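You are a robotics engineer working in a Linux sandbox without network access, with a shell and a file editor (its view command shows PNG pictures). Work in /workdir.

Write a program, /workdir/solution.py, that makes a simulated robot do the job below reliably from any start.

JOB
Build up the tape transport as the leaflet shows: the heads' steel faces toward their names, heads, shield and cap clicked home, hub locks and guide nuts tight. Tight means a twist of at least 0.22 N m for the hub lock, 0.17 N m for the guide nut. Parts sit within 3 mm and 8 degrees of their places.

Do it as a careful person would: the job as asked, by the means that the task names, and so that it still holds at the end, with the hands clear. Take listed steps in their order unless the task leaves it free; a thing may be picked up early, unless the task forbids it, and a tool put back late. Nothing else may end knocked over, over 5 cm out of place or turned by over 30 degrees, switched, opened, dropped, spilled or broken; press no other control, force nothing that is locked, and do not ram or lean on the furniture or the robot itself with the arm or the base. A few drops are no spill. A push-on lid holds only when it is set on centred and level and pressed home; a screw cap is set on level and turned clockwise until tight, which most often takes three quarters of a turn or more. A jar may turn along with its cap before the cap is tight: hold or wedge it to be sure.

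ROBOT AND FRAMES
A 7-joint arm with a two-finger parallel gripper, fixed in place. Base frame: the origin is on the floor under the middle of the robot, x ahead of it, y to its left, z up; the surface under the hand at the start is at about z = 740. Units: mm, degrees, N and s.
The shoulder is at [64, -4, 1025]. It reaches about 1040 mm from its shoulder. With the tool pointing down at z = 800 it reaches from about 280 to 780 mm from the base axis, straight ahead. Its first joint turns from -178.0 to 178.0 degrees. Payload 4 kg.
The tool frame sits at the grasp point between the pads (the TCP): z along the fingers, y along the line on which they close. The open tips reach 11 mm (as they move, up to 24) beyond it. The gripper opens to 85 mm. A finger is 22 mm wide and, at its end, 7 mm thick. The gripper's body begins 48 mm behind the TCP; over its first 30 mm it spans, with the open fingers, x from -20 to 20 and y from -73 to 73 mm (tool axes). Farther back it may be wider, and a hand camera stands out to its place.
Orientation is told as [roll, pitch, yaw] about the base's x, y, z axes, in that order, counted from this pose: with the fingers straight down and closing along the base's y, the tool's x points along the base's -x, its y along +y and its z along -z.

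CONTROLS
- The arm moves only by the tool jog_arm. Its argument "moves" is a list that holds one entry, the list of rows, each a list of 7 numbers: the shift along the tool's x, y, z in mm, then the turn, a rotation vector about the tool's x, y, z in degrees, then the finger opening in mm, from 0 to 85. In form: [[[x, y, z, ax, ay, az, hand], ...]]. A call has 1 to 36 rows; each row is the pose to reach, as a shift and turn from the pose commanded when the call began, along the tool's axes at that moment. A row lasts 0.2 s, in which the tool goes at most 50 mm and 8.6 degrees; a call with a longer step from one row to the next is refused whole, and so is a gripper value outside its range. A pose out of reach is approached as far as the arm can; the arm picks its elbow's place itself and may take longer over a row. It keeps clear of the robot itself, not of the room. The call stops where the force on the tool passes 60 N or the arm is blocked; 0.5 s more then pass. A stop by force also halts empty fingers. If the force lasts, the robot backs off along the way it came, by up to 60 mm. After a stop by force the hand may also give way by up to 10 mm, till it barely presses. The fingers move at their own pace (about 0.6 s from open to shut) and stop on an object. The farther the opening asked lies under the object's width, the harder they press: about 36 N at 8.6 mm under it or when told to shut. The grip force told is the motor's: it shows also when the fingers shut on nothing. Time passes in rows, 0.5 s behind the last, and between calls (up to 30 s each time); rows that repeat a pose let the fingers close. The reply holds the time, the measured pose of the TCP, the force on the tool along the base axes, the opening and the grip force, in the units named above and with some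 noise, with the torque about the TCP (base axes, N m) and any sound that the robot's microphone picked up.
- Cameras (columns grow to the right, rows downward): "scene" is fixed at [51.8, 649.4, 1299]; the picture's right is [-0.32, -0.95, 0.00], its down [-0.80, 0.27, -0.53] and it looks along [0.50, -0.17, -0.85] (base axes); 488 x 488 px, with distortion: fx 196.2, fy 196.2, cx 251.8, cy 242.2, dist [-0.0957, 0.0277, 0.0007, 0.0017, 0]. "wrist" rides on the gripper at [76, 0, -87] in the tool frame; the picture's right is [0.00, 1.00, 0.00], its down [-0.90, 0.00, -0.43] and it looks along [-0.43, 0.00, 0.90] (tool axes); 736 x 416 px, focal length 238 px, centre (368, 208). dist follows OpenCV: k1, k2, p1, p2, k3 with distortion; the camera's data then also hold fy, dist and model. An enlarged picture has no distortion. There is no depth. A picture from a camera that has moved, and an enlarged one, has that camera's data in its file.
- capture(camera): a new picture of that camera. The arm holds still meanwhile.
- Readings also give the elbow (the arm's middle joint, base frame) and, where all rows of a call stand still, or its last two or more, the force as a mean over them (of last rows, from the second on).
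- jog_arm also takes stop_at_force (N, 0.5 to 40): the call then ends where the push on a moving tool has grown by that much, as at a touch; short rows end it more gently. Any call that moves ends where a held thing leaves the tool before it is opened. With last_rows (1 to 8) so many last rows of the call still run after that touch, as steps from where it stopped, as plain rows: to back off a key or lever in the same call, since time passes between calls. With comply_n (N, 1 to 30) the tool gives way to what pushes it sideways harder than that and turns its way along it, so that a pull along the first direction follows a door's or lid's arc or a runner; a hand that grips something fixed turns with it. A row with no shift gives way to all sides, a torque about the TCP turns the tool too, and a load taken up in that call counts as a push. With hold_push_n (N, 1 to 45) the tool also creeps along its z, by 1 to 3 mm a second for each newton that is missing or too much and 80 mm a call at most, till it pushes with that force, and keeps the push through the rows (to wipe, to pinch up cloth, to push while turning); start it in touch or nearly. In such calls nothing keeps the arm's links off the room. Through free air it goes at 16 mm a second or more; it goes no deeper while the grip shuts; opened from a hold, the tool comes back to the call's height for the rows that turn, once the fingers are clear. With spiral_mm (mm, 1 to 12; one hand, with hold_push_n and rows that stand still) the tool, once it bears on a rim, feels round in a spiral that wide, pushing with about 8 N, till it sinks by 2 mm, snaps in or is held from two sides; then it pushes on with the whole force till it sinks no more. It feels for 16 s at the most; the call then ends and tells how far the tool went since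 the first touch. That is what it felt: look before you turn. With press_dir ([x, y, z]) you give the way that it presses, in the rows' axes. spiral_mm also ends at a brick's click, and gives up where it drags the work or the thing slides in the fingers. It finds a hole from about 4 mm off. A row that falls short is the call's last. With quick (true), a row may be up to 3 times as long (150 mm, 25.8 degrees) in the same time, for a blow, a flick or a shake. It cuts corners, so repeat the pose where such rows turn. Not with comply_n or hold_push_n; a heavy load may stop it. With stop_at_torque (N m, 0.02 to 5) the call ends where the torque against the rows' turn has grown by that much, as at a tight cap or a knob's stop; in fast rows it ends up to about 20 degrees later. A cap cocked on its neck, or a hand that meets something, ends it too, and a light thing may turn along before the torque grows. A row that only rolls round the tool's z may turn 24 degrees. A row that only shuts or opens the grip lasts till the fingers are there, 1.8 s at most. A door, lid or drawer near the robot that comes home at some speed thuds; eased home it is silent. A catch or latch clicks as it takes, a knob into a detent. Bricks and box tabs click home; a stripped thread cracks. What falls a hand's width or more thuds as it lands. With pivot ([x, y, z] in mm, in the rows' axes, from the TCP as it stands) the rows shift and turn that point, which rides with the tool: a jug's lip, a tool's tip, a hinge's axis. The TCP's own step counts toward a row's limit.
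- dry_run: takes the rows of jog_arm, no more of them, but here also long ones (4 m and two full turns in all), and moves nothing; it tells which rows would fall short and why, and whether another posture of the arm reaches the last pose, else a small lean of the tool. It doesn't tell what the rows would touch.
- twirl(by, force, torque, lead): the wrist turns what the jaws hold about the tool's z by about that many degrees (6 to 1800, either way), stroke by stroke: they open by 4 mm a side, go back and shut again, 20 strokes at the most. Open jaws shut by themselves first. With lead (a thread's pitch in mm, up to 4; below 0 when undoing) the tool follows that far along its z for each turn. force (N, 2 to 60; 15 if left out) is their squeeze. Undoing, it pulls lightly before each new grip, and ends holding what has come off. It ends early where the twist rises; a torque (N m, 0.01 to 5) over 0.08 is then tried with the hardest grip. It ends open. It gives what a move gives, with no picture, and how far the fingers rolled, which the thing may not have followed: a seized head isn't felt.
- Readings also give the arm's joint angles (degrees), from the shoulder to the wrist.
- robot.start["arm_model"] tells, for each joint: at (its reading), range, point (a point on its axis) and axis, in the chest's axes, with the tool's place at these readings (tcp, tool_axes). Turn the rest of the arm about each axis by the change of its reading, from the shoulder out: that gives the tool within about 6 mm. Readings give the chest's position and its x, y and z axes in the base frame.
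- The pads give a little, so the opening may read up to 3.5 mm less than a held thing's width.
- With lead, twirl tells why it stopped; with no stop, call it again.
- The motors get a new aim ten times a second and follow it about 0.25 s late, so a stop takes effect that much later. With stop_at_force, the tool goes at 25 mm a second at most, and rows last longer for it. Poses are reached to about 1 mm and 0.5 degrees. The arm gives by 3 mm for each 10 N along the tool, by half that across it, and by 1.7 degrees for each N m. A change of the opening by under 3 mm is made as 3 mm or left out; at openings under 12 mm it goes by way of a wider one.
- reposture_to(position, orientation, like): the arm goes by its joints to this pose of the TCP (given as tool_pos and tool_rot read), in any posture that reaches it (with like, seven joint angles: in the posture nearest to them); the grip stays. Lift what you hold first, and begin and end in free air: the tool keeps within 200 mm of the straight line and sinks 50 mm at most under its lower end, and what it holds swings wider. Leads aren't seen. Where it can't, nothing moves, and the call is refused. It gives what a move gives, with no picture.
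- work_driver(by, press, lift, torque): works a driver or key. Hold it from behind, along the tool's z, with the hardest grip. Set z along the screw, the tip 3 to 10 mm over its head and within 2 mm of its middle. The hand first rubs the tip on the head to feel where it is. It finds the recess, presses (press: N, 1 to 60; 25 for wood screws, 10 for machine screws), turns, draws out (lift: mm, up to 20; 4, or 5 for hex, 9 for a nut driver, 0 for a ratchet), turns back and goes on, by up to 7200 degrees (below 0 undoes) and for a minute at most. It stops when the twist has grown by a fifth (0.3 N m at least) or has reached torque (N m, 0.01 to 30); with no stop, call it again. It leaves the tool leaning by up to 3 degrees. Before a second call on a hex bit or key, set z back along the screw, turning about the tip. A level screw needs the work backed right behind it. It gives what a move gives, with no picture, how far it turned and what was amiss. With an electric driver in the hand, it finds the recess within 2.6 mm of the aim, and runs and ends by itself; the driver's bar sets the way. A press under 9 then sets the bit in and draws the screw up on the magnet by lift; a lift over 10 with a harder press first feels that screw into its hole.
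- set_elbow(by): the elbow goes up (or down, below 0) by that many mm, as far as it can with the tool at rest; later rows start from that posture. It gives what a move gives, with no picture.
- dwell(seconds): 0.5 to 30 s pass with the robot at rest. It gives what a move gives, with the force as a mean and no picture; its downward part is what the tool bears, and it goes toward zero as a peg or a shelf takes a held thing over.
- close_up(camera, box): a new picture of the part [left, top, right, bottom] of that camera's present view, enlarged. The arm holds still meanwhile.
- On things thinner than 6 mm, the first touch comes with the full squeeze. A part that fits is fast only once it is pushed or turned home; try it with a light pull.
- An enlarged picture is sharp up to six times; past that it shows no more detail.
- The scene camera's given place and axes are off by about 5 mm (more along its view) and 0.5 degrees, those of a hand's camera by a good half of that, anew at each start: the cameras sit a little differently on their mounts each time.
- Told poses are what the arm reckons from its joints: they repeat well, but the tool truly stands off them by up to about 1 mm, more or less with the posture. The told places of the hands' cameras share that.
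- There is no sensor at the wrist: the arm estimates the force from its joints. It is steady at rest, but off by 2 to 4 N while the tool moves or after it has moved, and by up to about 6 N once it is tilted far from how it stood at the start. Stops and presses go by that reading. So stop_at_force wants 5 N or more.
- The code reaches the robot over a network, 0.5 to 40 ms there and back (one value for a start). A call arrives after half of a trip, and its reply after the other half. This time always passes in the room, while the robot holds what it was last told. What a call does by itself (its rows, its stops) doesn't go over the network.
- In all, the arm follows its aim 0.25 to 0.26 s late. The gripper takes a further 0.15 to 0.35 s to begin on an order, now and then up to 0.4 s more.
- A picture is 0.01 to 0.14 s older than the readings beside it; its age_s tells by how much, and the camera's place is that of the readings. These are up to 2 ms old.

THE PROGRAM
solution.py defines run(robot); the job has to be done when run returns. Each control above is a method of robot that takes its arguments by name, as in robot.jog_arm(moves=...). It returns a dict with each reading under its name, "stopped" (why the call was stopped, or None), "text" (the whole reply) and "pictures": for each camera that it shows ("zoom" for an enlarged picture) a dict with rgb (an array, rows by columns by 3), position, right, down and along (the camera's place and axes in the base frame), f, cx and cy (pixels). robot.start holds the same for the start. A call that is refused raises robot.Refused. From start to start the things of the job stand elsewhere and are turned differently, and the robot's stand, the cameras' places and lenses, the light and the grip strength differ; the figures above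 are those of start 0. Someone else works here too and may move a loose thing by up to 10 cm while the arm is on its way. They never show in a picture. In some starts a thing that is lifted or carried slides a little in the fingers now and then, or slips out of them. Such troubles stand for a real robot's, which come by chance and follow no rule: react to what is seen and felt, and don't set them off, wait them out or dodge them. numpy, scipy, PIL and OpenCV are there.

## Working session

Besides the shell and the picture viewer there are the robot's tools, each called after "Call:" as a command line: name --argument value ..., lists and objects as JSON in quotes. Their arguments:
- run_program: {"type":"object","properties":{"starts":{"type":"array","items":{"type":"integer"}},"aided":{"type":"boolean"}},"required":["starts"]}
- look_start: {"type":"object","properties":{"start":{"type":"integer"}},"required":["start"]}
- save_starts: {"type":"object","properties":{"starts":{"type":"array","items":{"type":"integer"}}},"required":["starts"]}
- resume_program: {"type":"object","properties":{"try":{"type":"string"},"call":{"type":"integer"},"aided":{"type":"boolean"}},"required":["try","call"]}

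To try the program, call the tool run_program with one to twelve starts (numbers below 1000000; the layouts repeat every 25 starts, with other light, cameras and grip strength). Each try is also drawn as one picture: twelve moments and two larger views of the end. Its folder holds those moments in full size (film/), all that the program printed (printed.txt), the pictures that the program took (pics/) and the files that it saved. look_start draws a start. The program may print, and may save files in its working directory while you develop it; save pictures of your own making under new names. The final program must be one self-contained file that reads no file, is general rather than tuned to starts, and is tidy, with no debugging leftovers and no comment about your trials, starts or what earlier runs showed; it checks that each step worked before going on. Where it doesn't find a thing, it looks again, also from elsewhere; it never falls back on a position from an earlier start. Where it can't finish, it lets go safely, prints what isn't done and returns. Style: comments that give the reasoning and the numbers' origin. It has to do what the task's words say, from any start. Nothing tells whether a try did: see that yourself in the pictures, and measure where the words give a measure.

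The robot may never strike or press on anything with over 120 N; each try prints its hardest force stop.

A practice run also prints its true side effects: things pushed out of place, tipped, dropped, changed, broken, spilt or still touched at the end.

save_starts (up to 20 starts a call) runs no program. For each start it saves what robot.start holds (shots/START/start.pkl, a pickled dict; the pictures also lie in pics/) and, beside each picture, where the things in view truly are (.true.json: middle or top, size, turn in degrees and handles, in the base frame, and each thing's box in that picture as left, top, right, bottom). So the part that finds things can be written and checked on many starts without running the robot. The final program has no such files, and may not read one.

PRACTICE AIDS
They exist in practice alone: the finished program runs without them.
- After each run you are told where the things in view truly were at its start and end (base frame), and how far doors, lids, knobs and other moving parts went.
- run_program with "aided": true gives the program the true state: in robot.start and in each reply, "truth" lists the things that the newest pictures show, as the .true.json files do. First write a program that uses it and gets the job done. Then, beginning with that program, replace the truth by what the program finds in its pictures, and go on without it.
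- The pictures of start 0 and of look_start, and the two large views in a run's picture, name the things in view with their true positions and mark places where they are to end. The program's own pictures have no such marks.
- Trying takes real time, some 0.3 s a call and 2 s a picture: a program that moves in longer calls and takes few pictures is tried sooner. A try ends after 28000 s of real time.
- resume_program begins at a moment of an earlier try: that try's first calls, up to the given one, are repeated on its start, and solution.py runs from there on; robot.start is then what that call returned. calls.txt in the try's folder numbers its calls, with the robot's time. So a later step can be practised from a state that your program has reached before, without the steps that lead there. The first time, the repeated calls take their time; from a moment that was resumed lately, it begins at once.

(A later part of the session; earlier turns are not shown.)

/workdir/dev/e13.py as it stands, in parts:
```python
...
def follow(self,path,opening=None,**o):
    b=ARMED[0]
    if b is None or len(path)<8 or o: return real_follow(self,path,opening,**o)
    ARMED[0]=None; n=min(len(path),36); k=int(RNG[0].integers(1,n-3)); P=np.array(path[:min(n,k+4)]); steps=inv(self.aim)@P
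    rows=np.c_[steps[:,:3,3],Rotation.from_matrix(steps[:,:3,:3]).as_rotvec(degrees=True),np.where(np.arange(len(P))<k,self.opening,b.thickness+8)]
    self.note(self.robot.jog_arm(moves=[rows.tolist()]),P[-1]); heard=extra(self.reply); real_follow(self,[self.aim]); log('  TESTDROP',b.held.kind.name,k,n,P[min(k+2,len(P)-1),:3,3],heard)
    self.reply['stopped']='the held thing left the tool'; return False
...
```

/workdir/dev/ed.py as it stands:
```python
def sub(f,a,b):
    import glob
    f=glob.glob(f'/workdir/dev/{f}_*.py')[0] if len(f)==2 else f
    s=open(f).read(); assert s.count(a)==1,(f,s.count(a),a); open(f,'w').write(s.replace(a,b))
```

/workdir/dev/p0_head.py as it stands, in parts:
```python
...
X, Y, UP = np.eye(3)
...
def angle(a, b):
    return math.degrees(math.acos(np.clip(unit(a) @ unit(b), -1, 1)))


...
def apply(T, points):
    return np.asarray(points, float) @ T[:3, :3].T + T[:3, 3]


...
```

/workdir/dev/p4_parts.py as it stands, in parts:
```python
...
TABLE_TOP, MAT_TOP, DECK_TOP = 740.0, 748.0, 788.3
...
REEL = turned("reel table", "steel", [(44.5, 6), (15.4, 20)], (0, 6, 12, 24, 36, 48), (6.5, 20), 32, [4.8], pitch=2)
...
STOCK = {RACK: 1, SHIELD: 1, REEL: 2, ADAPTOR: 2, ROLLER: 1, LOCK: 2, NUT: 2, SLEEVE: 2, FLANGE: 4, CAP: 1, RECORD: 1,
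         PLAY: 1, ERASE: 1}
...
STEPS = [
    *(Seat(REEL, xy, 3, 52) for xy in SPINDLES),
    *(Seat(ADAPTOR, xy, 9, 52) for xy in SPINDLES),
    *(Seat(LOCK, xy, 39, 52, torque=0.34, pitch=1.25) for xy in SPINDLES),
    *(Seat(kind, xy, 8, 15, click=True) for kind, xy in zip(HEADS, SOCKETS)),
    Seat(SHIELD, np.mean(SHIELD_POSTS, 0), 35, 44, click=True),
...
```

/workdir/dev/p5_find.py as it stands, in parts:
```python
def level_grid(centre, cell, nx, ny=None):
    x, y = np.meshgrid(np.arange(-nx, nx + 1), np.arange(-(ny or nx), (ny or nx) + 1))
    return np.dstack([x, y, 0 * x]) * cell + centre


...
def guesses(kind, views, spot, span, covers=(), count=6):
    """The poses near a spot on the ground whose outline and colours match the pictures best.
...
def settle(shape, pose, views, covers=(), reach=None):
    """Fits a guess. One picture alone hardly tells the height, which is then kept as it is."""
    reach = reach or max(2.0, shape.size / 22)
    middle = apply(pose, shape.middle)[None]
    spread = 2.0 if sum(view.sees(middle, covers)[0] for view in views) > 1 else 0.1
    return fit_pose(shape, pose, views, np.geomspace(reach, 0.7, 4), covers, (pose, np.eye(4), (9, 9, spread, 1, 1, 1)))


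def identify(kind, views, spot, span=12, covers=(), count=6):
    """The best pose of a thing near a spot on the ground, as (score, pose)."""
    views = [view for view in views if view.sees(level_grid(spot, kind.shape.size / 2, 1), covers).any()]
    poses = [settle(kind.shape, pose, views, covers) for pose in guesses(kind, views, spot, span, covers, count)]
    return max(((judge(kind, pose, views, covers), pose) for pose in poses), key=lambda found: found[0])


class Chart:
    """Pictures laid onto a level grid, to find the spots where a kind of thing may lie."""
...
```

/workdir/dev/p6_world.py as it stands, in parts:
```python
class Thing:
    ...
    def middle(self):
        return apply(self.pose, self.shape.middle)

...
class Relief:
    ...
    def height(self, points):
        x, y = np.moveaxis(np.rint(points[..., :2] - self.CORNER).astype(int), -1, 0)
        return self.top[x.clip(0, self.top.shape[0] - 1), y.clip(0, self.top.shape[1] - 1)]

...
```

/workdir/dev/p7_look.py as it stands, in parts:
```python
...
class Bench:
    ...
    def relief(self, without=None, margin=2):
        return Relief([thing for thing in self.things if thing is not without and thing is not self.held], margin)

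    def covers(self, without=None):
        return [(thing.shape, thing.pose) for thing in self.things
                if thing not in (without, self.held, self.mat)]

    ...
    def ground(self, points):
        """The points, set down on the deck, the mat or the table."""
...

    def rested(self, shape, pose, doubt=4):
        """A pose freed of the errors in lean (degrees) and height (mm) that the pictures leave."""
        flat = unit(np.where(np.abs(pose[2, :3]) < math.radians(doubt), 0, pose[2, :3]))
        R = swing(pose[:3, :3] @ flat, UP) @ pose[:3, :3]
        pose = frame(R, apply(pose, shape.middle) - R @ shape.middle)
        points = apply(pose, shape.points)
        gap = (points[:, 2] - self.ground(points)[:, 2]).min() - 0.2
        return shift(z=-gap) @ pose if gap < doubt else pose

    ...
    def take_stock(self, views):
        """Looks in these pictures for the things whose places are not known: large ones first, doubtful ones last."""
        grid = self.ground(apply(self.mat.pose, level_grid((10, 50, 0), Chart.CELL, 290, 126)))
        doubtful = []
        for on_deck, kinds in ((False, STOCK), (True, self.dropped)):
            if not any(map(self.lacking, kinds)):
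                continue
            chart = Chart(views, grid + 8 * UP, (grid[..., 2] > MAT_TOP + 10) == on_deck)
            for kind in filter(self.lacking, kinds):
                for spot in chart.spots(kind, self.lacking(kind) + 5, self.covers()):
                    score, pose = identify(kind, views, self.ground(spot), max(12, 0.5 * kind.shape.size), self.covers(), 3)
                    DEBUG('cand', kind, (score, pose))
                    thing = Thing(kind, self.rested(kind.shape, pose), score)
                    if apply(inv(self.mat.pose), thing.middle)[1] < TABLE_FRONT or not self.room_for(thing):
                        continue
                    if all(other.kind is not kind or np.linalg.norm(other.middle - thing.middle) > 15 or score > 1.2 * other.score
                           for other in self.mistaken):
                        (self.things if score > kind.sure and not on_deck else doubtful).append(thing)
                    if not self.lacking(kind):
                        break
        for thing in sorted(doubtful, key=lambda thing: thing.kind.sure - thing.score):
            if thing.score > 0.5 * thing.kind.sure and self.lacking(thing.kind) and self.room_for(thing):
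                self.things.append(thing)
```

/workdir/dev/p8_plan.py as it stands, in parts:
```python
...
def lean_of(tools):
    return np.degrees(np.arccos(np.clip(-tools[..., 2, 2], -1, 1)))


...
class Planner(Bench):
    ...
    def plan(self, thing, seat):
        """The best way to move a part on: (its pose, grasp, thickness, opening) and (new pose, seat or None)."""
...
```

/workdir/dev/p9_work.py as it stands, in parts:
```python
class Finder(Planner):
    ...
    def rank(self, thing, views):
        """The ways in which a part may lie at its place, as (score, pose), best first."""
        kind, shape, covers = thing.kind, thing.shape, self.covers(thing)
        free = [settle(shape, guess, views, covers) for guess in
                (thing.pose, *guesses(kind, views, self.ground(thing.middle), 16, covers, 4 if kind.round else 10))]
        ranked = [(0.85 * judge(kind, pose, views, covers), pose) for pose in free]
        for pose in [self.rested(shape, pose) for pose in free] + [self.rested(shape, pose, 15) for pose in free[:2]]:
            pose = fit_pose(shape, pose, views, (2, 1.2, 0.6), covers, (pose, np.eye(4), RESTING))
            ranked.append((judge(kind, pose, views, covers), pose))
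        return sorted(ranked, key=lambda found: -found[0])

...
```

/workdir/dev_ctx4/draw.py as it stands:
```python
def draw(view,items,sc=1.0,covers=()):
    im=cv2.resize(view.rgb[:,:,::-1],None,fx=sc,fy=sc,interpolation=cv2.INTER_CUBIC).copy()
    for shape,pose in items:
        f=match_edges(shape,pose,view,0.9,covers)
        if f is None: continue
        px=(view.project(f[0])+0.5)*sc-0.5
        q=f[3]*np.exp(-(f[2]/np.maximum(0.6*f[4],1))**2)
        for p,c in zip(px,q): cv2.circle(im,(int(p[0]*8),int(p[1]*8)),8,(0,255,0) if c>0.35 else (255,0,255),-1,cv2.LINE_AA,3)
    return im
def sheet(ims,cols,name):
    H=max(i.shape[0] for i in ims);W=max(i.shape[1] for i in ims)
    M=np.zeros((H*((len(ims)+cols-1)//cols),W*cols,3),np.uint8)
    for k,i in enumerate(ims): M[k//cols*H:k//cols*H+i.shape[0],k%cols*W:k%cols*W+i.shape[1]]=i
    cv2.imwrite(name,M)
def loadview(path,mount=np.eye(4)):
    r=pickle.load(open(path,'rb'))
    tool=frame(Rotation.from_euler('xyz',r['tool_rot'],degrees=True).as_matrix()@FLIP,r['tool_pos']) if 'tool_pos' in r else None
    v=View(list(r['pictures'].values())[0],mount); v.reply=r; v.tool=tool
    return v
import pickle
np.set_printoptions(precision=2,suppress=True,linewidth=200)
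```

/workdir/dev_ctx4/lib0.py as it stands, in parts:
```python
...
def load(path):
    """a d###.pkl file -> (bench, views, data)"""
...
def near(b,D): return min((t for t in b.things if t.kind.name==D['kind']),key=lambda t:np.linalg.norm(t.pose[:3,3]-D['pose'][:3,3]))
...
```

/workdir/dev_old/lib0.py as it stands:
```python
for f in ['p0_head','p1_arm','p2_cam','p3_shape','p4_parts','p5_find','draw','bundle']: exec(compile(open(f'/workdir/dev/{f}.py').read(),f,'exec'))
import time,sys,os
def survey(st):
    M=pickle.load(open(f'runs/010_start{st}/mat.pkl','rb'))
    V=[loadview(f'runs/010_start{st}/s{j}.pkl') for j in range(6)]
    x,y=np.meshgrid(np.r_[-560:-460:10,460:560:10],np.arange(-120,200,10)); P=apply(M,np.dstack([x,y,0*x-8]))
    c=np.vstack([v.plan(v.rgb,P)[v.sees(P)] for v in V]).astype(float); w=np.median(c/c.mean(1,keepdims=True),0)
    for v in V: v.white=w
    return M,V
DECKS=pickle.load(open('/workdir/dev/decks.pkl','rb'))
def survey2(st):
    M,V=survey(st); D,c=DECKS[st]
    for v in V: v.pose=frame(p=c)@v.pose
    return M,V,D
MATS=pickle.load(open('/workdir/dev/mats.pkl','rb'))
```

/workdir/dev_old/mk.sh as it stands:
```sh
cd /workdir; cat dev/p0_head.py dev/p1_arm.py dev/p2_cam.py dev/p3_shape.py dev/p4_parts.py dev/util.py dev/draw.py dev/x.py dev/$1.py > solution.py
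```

View /tmp/a.png

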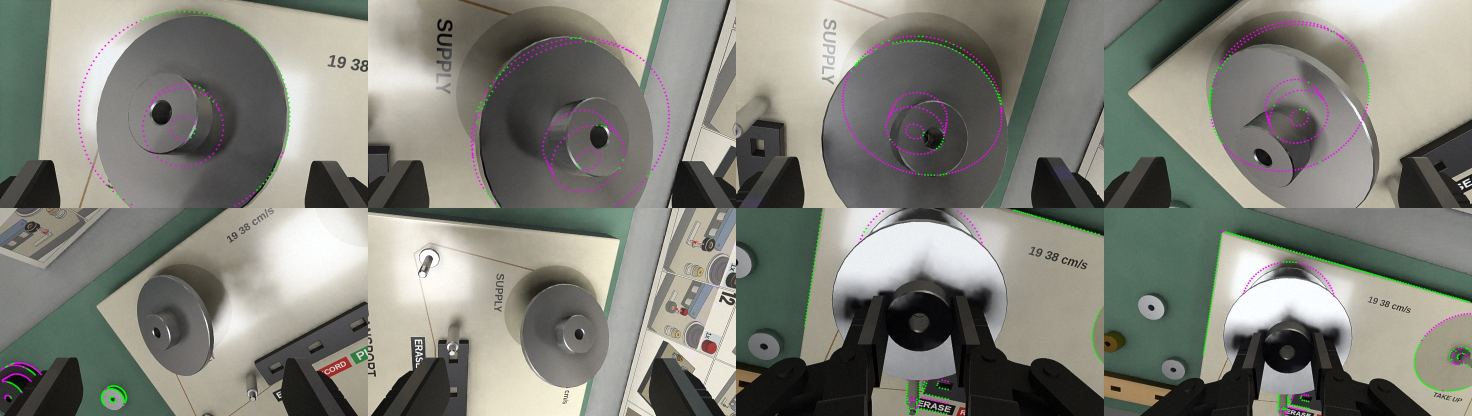

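```bash
cd /workdir; python3 - <<'E'
exec(open('dev/ed.py').read())
sub('p7','''    def rested(self, shape''','''    def footings(self, kind, point, without=None):
        """Where a part may rest near a point: on the ground, or if it fell, at any height of what stands there."""
        spot = self.ground(point)
        top = self.relief(without).height(level_grid(spot, 3, 7)).max() if kind in self.dropped else 0
        return [spot + rise * UP for rise in np.arange(0, max(top - spot[2], 1), 12)]

    def rested(self, shape''')
sub('p7','''        for on_deck, kinds in ((False, STOCK), (True, self.dropped)):
            if not any(map(self.lacking, kinds)):
                continue
            chart = Chart(views, grid + 8 * UP, (grid[..., 2] > MAT_TOP + 10) == on_deck)
''','''        for on_deck, rise, kinds in ((False, 8, STOCK), (True, 8, self.dropped), (True, 42, self.dropped)):
            if not any(map(self.lacking, kinds)):
                continue
            chart = Chart(views, grid + rise * UP, (grid[..., 2] > MAT_TOP + 10) == on_deck)
''')
sub('p7','''                    score, pose = identify(kind, views, self.ground(spot), max(12, 0.5 * kind.shape.size), self.covers(), 3)
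''','''                    score, pose = max((identify(kind, views, footing, max(12, 0.5 * kind.shape.size), self.covers(), 3)
                                       for footing in self.footings(kind, spot)), key=lambda found: found[0])
''')
sub('p9','''        free = [settle(shape, guess, views, covers) for guess in
                (thing.pose, *guesses(kind, views, self.ground(thing.middle), 16, covers, 4 if kind.round else 10))]
''','''        starts = [guess for footing in self.footings(kind, thing.middle, thing)
                  for guess in guesses(kind, views, footing, 16, covers, 4 if kind.round else 10)]
        free = [settle(shape, guess, views, covers) for guess in (thing.pose, *starts)]
''')
sub('dev/e13.py','if b is None or len(path)<8','if b is None or not b.held or len(path)<8')
E
python3 - <<'E'
exec(open('dev/lib0.py').read())
for n in (5,10):
    b,V,D=load(glob.glob(f'runs/049_start35/d{n:03d}_*.pkl')[0]); th=near(b,D); t=time.time(); b.dropped={REEL}
    r=b.rank(th,V); print(n,len(V),th.middle,[(round(s,2),round(angle(T[:3,2],UP))) for s,T in r[:4]],apply(r[0][1],th.shape.middle),round(time.time()-t,1))
for n in (6,11):
    b,V,D=load(glob.glob(f'runs/049_start35/d{n:03d}_*.pkl')[0]); b.dropped={REEL}; t=time.time()
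    b.things=[t for t in b.things if not(t.kind is REEL and t.middle[2]>780)]; k=len(b.things); b.take_stock(V); print([(t.kind.name,round(t.score,2),t.middle,round(angle(t.pose[:3,2],UP))) for t in b.things[k:]],time.time()-t)
    try:
        f,p=b.plan(b.things[-1],STEPS[0]); print(lean_of(f[0]@f[1]),lean_of(p[0]@f[1]))
    except Setback as e: print(e)
E
```

```text
5 2 [365.   491.8  801.33] [(np.float64(0.13), 40), (np.float64(0.13), 18), (np.float64(0.13), 12), (np.float64(0.12), 47)] [367.11 502.56 872.9 ] 4.9
10 2 [365.   491.8  801.33] [(np.float64(0.67), 34), (np.float64(0.61), 33), (np.float64(0.57), 34), (np.float64(0.51), 34)] [363.1  496.56 845.57] 4.7
[('reel table', np.float64(0.75), array([346.02, 539.94, 798.56]), 0)] 8.93810510635376
1.4787793334710982e-06 0.02377710453505332
[('reel table', np.float64(0.65), array([363.32, 496.61, 845.78]), 34)] 8.531654119491577
26.892306782328546 7.502907522980606
```

```bash
cd /workdir && ls dev && wc -l dev/p*.py && cat dev/mk.sh dev/e13.py && cat dev/q.sh
```

```text
base.py
bundle.py
dbg.py
deck0.py
deckfit.pkl
decks.pkl
draw.py
e1.py
e10.py
e11.py
e12.py
e13.py
e14.py
e2.py
e3.py
e4.py
e5.py
e6.py
e7.py
e8.py
e9.py
ed.py
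k.py
l.sh
last_solution.py
lib0.py
m.py
mat0.py
mats.pkl
mk.sh
mont.py
mount3.pkl
p0_head.py
p1_arm.py
p2_cam.py
p3_shape.py
p4_parts.py
p5_find.py
p6_world.py
p7_look.py
p8_plan.py
p9_work.py
q.sh
rect.py
resume.txt
s.py
t.py
t2.py
thead.py
things0.pkl
things12.pkl
things13.pkl
things16.pkl
things19.pkl
things2.pkl
things5.pkl
things7.pkl
things9.pkl
tr.py
tstock.py
util.py
v.py
x.py
   75 dev/p0_head.py
  177 dev/p1_arm.py
   95 dev/p2_cam.py
  259 dev/p3_shape.py
  194 dev/p4_parts.py
  205 dev/p5_find.py
   56 dev/p6_world.py
  208 dev/p7_look.py
  148 dev/p8_plan.py
  391 dev/p9_work.py
 1808 total
cd /workdir; cat dev/p[0-9]_*.py dev/dbg.py dev/$1.py > solution.py; python3 -m py_compile solution.py
real_run=run; real_fit=Fitter.fit
def quick_fit(self,seat):
    if not seat.torque: return real_fit(self,seat)
    thing=next((t for t in self.things if t.seat is seat),None) or self.bring(seat); self.height_on(thing,seat)
Fitter.fit=quick_fit
RNG=[None]; real_pick=Fitter.pick; real_follow=Arm.follow; ARMED=[None]
def pick(self,*a):
    real_pick(self,*a); ARMED[0]=self if RNG[0].random()<0.3 else None
def follow(self,path,opening=None,**o):
    b=ARMED[0]
    if b is None or not b.held or len(path)<8 or o: return real_follow(self,path,opening,**o)
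    ARMED[0]=None; n=min(len(path),36); k=int(RNG[0].integers(1,n-3)); P=np.array(path[:min(n,k+4)]); steps=inv(self.aim)@P
    rows=np.c_[steps[:,:3,3],Rotation.from_matrix(steps[:,:3,:3]).as_rotvec(degrees=True),np.where(np.arange(len(P))<k,self.opening,b.thickness+8)]
    self.note(self.robot.jog_arm(moves=[rows.tolist()]),P[-1]); heard=extra(self.reply); real_follow(self,[self.aim]); log('  TESTDROP',b.held.kind.name,k,n,P[min(k+2,len(P)-1),:3,3],heard)
    self.reply['stopped']='the held thing left the tool'; return False
Fitter.pick=pick; Arm.follow=follow
def run(robot):
    RNG[0]=np.random.default_rng(int(abs(robot.start['pictures']['wrist']['rgb'].astype(int).sum())))
    pickle.dump(robot.start,open('start.pkl','wb')); real_run(Counted(robot))
python3 /workdir/dev/s.py $1 | grep -v "search; lacking\|^deck" | grep -v "^[0-9]* [a-z]* i0.[5-9][0-9]\(/0.[0-9]*\)\?\( MV[0-9]*\)\?\( up[-0-9.]*\)\?\(\( L[0-9/]*\)\?\( >[a-z]*\)\?\( l.[4-9][0-9]/.[5-9][0-9]\)\? h[.1][.6-9][0-9]*\(([-0-9.,]*)\)\?\( loc0.[5-9][0-9]([01].[0-9],-\?0.[0-9])\)\?\( p[-0-9.*]*\)*\( v.[6-9][0-9]\(([-0-9.,]*)\)\?\)\?\(\( s[0-9]*\)*T v.[6-9][0-9]\)\?\)*\( ok\)\?$" | cut -c1-${2:-200}
```

```bash
cd /workdir && cat dev/p0*.py dev/p1*.py dev/p2*.py
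```

```text
"""Builds up the tape transport with one arm and its wrist camera."""
import contextlib
import functools
import itertools
import math
import re

import cv2
import numpy as np
from scipy import sparse
from scipy.spatial.transform import Rotation

X, Y, UP = np.eye(3)
FLIP = np.diag([-1.0, 1.0, -1.0])        # tool axes at roll = pitch = yaw = 0


def unit(v):
    v = np.asarray(v, float)
    return v / np.maximum(np.linalg.norm(v, axis=-1, keepdims=True), 1e-12)


def turn(axis, degrees):
    return Rotation.from_rotvec(unit(axis) * math.radians(degrees)).as_matrix()


def swing(a, b):
    """The shortest rotation that takes direction a to direction b."""
    axis = np.cross(a, b)
    if np.linalg.norm(axis) < 1e-9:
        axis = np.cross(a, np.eye(3)[np.argmin(np.abs(a))])
    return turn(axis, angle(a, b))


def angle(a, b):
    return math.degrees(math.acos(np.clip(unit(a) @ unit(b), -1, 1)))


def heading(degrees):
    return np.array([math.cos(math.radians(degrees)), math.sin(math.radians(degrees)), 0.0])


def frame(R=np.eye(3), p=(0, 0, 0)):
    """A pose, or an array of poses, from rotations and places."""
    T = np.zeros(np.broadcast_shapes(np.shape(R)[:-2], np.shape(p)[:-1]) + (4, 4))
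    T[..., :3, :3], T[..., :3, 3], T[..., 3, 3] = R, p, 1
    return T


def shift(x=0.0, y=0.0, z=0.0):
    return frame(p=(x, y, z))


def along(axis, distance, T):
    return frame(p=distance * axis) @ T


def inv(T):
    return frame(T[:3, :3].T, -T[:3, :3].T @ T[:3, 3])


def apply(T, points):
    return np.asarray(points, float) @ T[:3, :3].T + T[:3, 3]


def twist(v):
    """A small motion: three shifts in mm, then a rotation vector in radians."""
    return frame(Rotation.from_rotvec(v[3:]).as_matrix(), v[:3])


def apart(A, B):
    """Distance (mm) and angle (degrees) between two poses."""
    cos = (np.trace(A[:3, :3].T @ B[:3, :3]) - 1) / 2
    return np.linalg.norm(A[:3, 3] - B[:3, 3]), math.degrees(math.acos(np.clip(cos, -1, 1)))


class Setback(Exception):
    """A step did not go as planned; the hand is made free and the step is begun again."""

    def __init__(self, reason, place=None, weight=1):
        super().__init__(reason)
        self.place = place        # where a new look may clear the matter up
        self.weight = weight      # how much of the patience for one step it uses up


def spins(axis, degrees):
    return Rotation.from_rotvec(np.outer(np.radians(degrees), axis)).as_matrix()


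class Kinematics:
    """The arm with its elbow up, as a ball shoulder, a hinge and a ball wrist: right to about 1 cm."""

    def __init__(self, start):
        model = start["arm_model"]
        points = np.array(model["point"]) + start["chest position"]
        tcp = np.array(model["tcp"]) + start["chest position"]
        self.shoulder = np.array([points[0, 0], points[0, 1], points[1, 2]])
        self.upper = np.linalg.norm(points[3] - points[1])
        self.fore = np.linalg.norm(points[5] - points[3])
        self.hand = np.linalg.norm(tcp - points[5])
        self.barred = []           # places of the wrist that the arm could not reach

    def wrist(self, T):
        """The wrist's middle, counted from the shoulder."""
        return T[..., :3, 3] - self.hand * T[..., :3, 2] - self.shoulder

    def spare(self, T):
        return self.upper + self.fore - np.linalg.norm(self.wrist(T), axis=-1)

    def joints(self, T):
        """Joint angles for tool poses (n, 4, 4). Joint 6 keeps its sign: a wrist that goes through straight may flip."""
        x, y, z = self.wrist(T).T
        a, b, d = self.upper, self.fore, np.sqrt(x * x + y * y + z * z)
        q1 = np.degrees(np.arctan2(y, x))
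        q2 = np.degrees(np.arctan2(np.hypot(x, y), z) - np.arccos(np.clip((a * a + d * d - b * b) / (2 * a * d), -1, 1)))
        q4 = np.degrees(np.arccos(np.clip((d * d - a * a - b * b) / (2 * a * b), -1, 1)))
        W = (spins(UP, q1) @ spins(Y, q2 + q4)).transpose(0, 2, 1) @ T[:, :3, :3] * (-1, -1, 1)
        q5 = -np.arctan2(W[:, 1, 2], W[:, 0, 2])
        q6 = np.arccos(np.clip(W[:, 2, 2], -1, 1))
        q7 = -np.arctan2(W[:, 2, 1], -W[:, 2, 0])
        return np.c_[q1, q2, 0 * q1, q4, np.degrees(np.c_[q5, q6, q7])]

    def poses(self, q):
        upper = spins(UP, q[:, 0]) @ spins(Y, q[:, 1])
        fore = upper @ spins(Y, q[:, 3])
        R = fore @ spins(UP, -q[:, 4]) @ spins(Y, q[:, 5]) @ spins(UP, -q[:, 6]) * (-1, -1, 1)
        return frame(R, self.shoulder + self.upper * upper[:, :, 2] + self.fore * fore[:, :, 2] + self.hand * R[:, :, 2])

    def strain(self, T):
        """A cost for each pose that grows toward the joints' ends, full stretch and a straight wrist.

        It also grows as joint 1 nears 95 degrees: from there on the elbow has to dodge the mast on the robot's stand.
        """
        q, wrist = np.abs(self.joints(T)), self.wrist(T)
        shares = np.c_[(q[:, 0] - 80) / 25, (60 - self.spare(T)) / 48, (260 - np.hypot(*wrist[:, :2].T)) / 80,
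                       (q[:, 3] - 125) / 15, (q[:, 4] - 80) / 50, (q[:, 5] - 95) / 17, (38 - q[:, 5]) / 20,
                       (q[:, 6] - 100) / 62].clip(0)
        cost = (shares ** 2).sum(1) + 3 * shares[:, 0] ** 2 + (q[:, 6] / 300) ** 2
        for place in self.barred:
            cost += 6 * (np.linalg.norm(wrist - place, axis=1) < 80)
        return np.where(shares.max(1) > 1, np.inf, cost)


def line(A, B, step=40.0):
    """Poses from A to B in rows of at most `step` mm and 7 degrees."""
    gap, turned = apart(A, B)
    n = math.ceil(max(gap / step, turned / 7, 1e-6))
    share = np.arange(1, n + 1)[:, None] / n
    spin = Rotation.from_matrix(A[:3, :3].T @ B[:3, :3]).as_rotvec()
    return list(frame(A[:3, :3] @ Rotation.from_rotvec(share * spin).as_matrix(), A[:3, 3] + share * (B - A)[:3, 3]))


def paced(path):
    """Rows along a finely sampled path, with a gentle start and stop."""
    length = np.cumsum([0] + [max(np.divide(apart(A, B), (43, 7.6))) for A, B in zip(path, path[1:])])
    n = math.ceil(length[-1] + 1.9)
    speed = np.minimum(1, 0.35 * np.minimum(np.arange(1, n + 1), np.arange(n, 0, -1)))
    marks = np.cumsum(speed) / speed.sum() * length[-1]
    return [path[i] for i in np.searchsorted(length, marks[:-1])] + [path[-1]]


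class Arm:
    """Sends the tool through poses, which are 4 x 4 frames in the base frame.

    Rows count from the pose last commanded (`aim`), which friction in the joints leaves some
    tenths of a millimetre from the measured one (`pose`).
    """

    def __init__(self, robot):
        self.robot = robot
        self.kin = Kinematics(robot.start)
        self.opening, self.clicked = 85.0, False
        self.note(robot.start)

    def note(self, reply, aim=None):
        self.reply, self.width = reply, reply["grip_width"]
        R = Rotation.from_euler("xyz", reply["tool_rot"], degrees=True).as_matrix() @ FLIP
        self.pose = frame(R, reply["tool_pos"])
        self.clicked |= bool(re.search("heard.*snap", reply["text"]))
        self.aim = self.pose if aim is None or reply["stopped"] or "out of reach" in reply["text"] else aim
        return reply

    def follow(self, path, opening=None, **options):
        """Runs the rows; tells whether all of them ran."""
        self.opening = self.opening if opening is None else min(opening, 85.0)
        for poses in np.split(np.array(path), range(36, len(path), 36)):
            steps = inv(self.aim) @ poses
            rows = np.c_[steps[:, :3, 3], Rotation.from_matrix(steps[:, :3, :3]).as_rotvec(degrees=True),
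                         np.full(len(steps), self.opening)]
            self.note(self.robot.jog_arm(moves=[rows.tolist()], **options), poses[-1])
            if self.aim is self.pose:
                return False
        return True

    def move(self, T, step=40.0, opening=None, **options):
        return self.follow(line(self.aim, T, step), opening, **options)

    def grip(self, opening):
        self.follow([self.aim], opening)

    def push(self, way, force):
        """Pushes on until something clicks, or with that force; then takes the load off again."""
        for _ in range(6):
            more = force + way @ self.reply["force"]
            if self.clicked or more < 3 or not self.move(along(way, 7, self.aim), 0.8, stop_at_force=min(max(more, 7), 40)):
                break
            DEBUG('push', self)
        self.move(self.pose)

    def feel(self, way, force):
        """Feels round for the hole, and pushes into it."""
        self.note(self.robot.jog_arm(moves=[[[0, 0, 0, 0, 0, 0, self.opening]] * 4], hold_push_n=force, spiral_mm=4,
                                     press_dir=(way @ self.aim[:3, :3]).tolist()))

    def raised(self, T, rise):
        """A pose lifted, and drawn in where that would take it out of reach."""
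        T = shift(z=rise) @ T
        return frame(p=-unit(self.kin.wrist(T) * (1, 1, 0)) * max(0, 15 - self.kin.spare(T))) @ T if rise else T

    def route(self, T, rise, drop):
        """Up, over by the joints' shortest way, which rolls the wrist the right way round, and down."""
        A, B = self.raised(self.aim, rise), self.raised(T, drop)
        qa, qb = self.kin.joints(np.array([A, B]))
        over = self.kin.poses(np.linspace(qa, qb, math.ceil(np.abs(qb - qa).sum() * 3) + 2))
        return [self.aim, *line(self.aim, A, 2)], list(over[1:-1]), [B, *line(B, T, 2)]

    def lift_elbow(self):
        """Rolling the tool swings the elbow aside bit by bit; this brings it back to the top."""
        if abs(self.reply["joint angles"][2]) > 32:
            aim = self.aim
            self.note(self.robot.set_elbow(by=300))
            self.move(aim)

    def tangled(self):
        """Whether the shoulder or the wrist has flipped over, which leaves the joints less room than `Kinematics` reckons."""
        q = self.reply["joint angles"]
        return abs(q[2]) > 110 or q[5] < 0

    def untangle(self):
        """Goes to a plain posture by short stages: first the wrist up high, then its own joints."""
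        DEBUG('untangle', self.reply["joint angles"], self.kin.joints(self.pose[None])[0])
        self.move(self.raised(self.aim, max(900 - self.aim[2, 3], 1)))
        now = np.r_[self.kin.joints(self.pose[None])[0, :4], self.reply["joint angles"][4:]]
        usual = np.r_[np.clip(now[0], -80, 80), 24, 0, 79, 0, 77, 0]
        high = np.r_[usual[:4], now[4:]]
        stages = np.vstack([np.linspace(now, high, 3)[1:], np.linspace(high, usual, 5)[1:]])
        for q, T in zip(stages, self.kin.poses(stages)):
            rpy = Rotation.from_matrix(T[:3, :3] @ FLIP).as_euler("xyz", degrees=True)
            with contextlib.suppress(self.robot.Refused):        # a later stage may still have a way
                self.note(self.robot.reposture_to(position=T[:3, 3].tolist(), orientation=rpy.tolist(), like=q.tolist()))
            DEBUG('stage', q, self.reply["joint angles"], self.pose[:3, 3])


# The colours of the things: middle and half width of the hue (degrees), and the least saturation.
HUES = {"red": (-2, 15, 0.28), "orange": (21, 12, 0.36), "wood": (28, 14, 0.22), "brass": (51, 21, 0.26),
        "green": (138, 40, 0.08), "blue": (220, 22, 0.14)}


def ramp(value, none, full):
    return np.clip((value - none) / (full - none), 0, 1)


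class View:
    """A picture with its camera; `pose` takes camera axes (right, down, along) to the base frame."""

    def __init__(self, picture, mount=np.eye(4), white=np.ones(3)):
        self.rgb = picture["rgb"]
        self.f, self.fy = picture["f"], picture.get("fy", picture["f"])
        self.centre = np.array([picture["cx"], picture["cy"]], float)
        self.dist = picture.get("dist")
        axes = Rotation.from_matrix(np.c_[picture["right"], picture["down"], picture["along"]]).as_matrix()
        self.told = frame(axes, picture["position"])
        self.pose = self.told @ mount
        self.white = white
        self.covers = []            # bodies in front of the scene, as (shape, pose)
        self.cached = self.tints = None

    def gradients(self):
        """Colour gradients, evened out between light and shade, and the size of their grain."""
        if self.cached is None:
            image = cv2.GaussianBlur(self.rgb.astype(np.float32), (0, 0), 0.8)
            level = cv2.GaussianBlur(image.mean(2), (0, 0), 6)[..., None]
            gain = 1 / (8 * np.sqrt(level + 20) * 10)
            gx, gy = (cv2.Sobel(image, cv2.CV_32F, *d) * gain for d in ((1, 0), (0, 1)))
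            grain = np.median(np.linalg.norm(gx[::3, ::3], axis=2))
            self.cached = gx, gy, max(1.2 * grain, 0.006)
        return self.cached

    def project(self, points):
        local = apply(inv(self.pose), points)
        xy = local[..., :2] / np.maximum(local[..., 2:], 1.0)
        if self.dist is not None:
            k1, k2, p1, p2, k3 = self.dist
            x, y = xy[..., 0], xy[..., 1]
            r2 = x * x + y * y
            gain = 1 + r2 * (k1 + r2 * (k2 + r2 * k3))
            xy = np.stack([x * gain + 2 * p1 * x * y + p2 * (r2 + 2 * x * x),
                           y * gain + 2 * p2 * x * y + p1 * (r2 + 2 * y * y)], -1)
        return xy * [self.f, self.fy] + self.centre - 0.5

    def ray(self, pixels):
        xy = (np.asarray(pixels, float) + 0.5 - self.centre) / [self.f, self.fy]
        return unit(np.concatenate([xy, np.ones_like(xy[..., :1])], -1) @ self.pose[:3, :3].T)

    def inside(self, pixels, margin=1):
        h, w = self.rgb.shape[:2]
        return ((pixels >= margin) & (pixels <= np.array([w, h]) - 1 - margin)).all(-1)

    def sees(self, points, covers=()):
        """Whether points lie in the picture with none of the covers in front of them."""
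        eye = self.pose[:3, 3]
        seen = self.inside(self.project(points), 3) & ((points - eye) @ self.pose[:3, 2] > 30)
        for shape, pose in (*self.covers, *covers):
            local, origin = apply(inv(pose), points[seen]), apply(inv(pose), eye)
            near = np.linalg.norm(np.cross(unit(local - origin), shape.middle - origin), axis=-1) < shape.size
            if near.any():
                near[near] = shape.hides(local[near], origin)
                seen[seen] = ~near
        return seen

    def plan(self, image, points):
        """An image of the picture's size, laid onto a grid of points (rows, columns, 3)."""
        pixels = self.project(points).astype(np.float32)
        row, column = points.shape[0] // 2, points.shape[1] // 2
        stride = np.linalg.norm(pixels[row, column] - pixels[row, column - 1])
        if stride > 1.2:
            image = cv2.GaussianBlur(image, (0, 0), min(0.4 * stride, 5))
        return cv2.remap(image, pixels, None, cv2.INTER_LINEAR, borderMode=cv2.BORDER_REPLICATE)

    def tint(self, name):
        """How well each pixel suits a colour, from 0 to 1; `white` takes the cast out first."""
        if self.tints is None:
            image = cv2.GaussianBlur(self.rgb.astype(np.float32), (0, 0), 1.0) / self.white.astype(np.float32)
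            hue, value = cv2.cvtColor(image, cv2.COLOR_RGB2HSV)[..., 0], image.max(2)
            chroma = value - image.min(2)
            small = cv2.resize(value, None, fx=0.1, fy=0.1, interpolation=cv2.INTER_AREA).clip(0, 255)
            level = cv2.resize(cv2.medianBlur(small.astype(np.uint8), 31), value.shape[::-1]) + np.float32(5)
            rich = chroma / (value + 15)
            self.tints = {key: np.exp(-(((hue - middle + 180) % 360 - 180) / width) ** 4) * ramp(rich, low, low + 0.14)
                          for key, (middle, width, low) in HUES.items()}
            self.tints["black"] = ramp(value / level, 0.85, 0.55) * ramp(chroma / level, 0.16, 0.08)
            self.tints["steel"] = ramp(rich, 0.28, 0.18)           # mirrors the room: dark or bright
            self.tints["pale"] = self.tints["steel"] * ramp(value / level, 0.7, 1.05)
            self.tints["brass"] = np.maximum(self.tints["brass"], ramp(value - chroma / 2, 195, 220))    # or glare
            self.tints["bright"] = ramp(rich, 0.45, 0.3) * ramp(value / np.percentile(level, 20), 1.2, 1.6)
        return self.tints[name]
```

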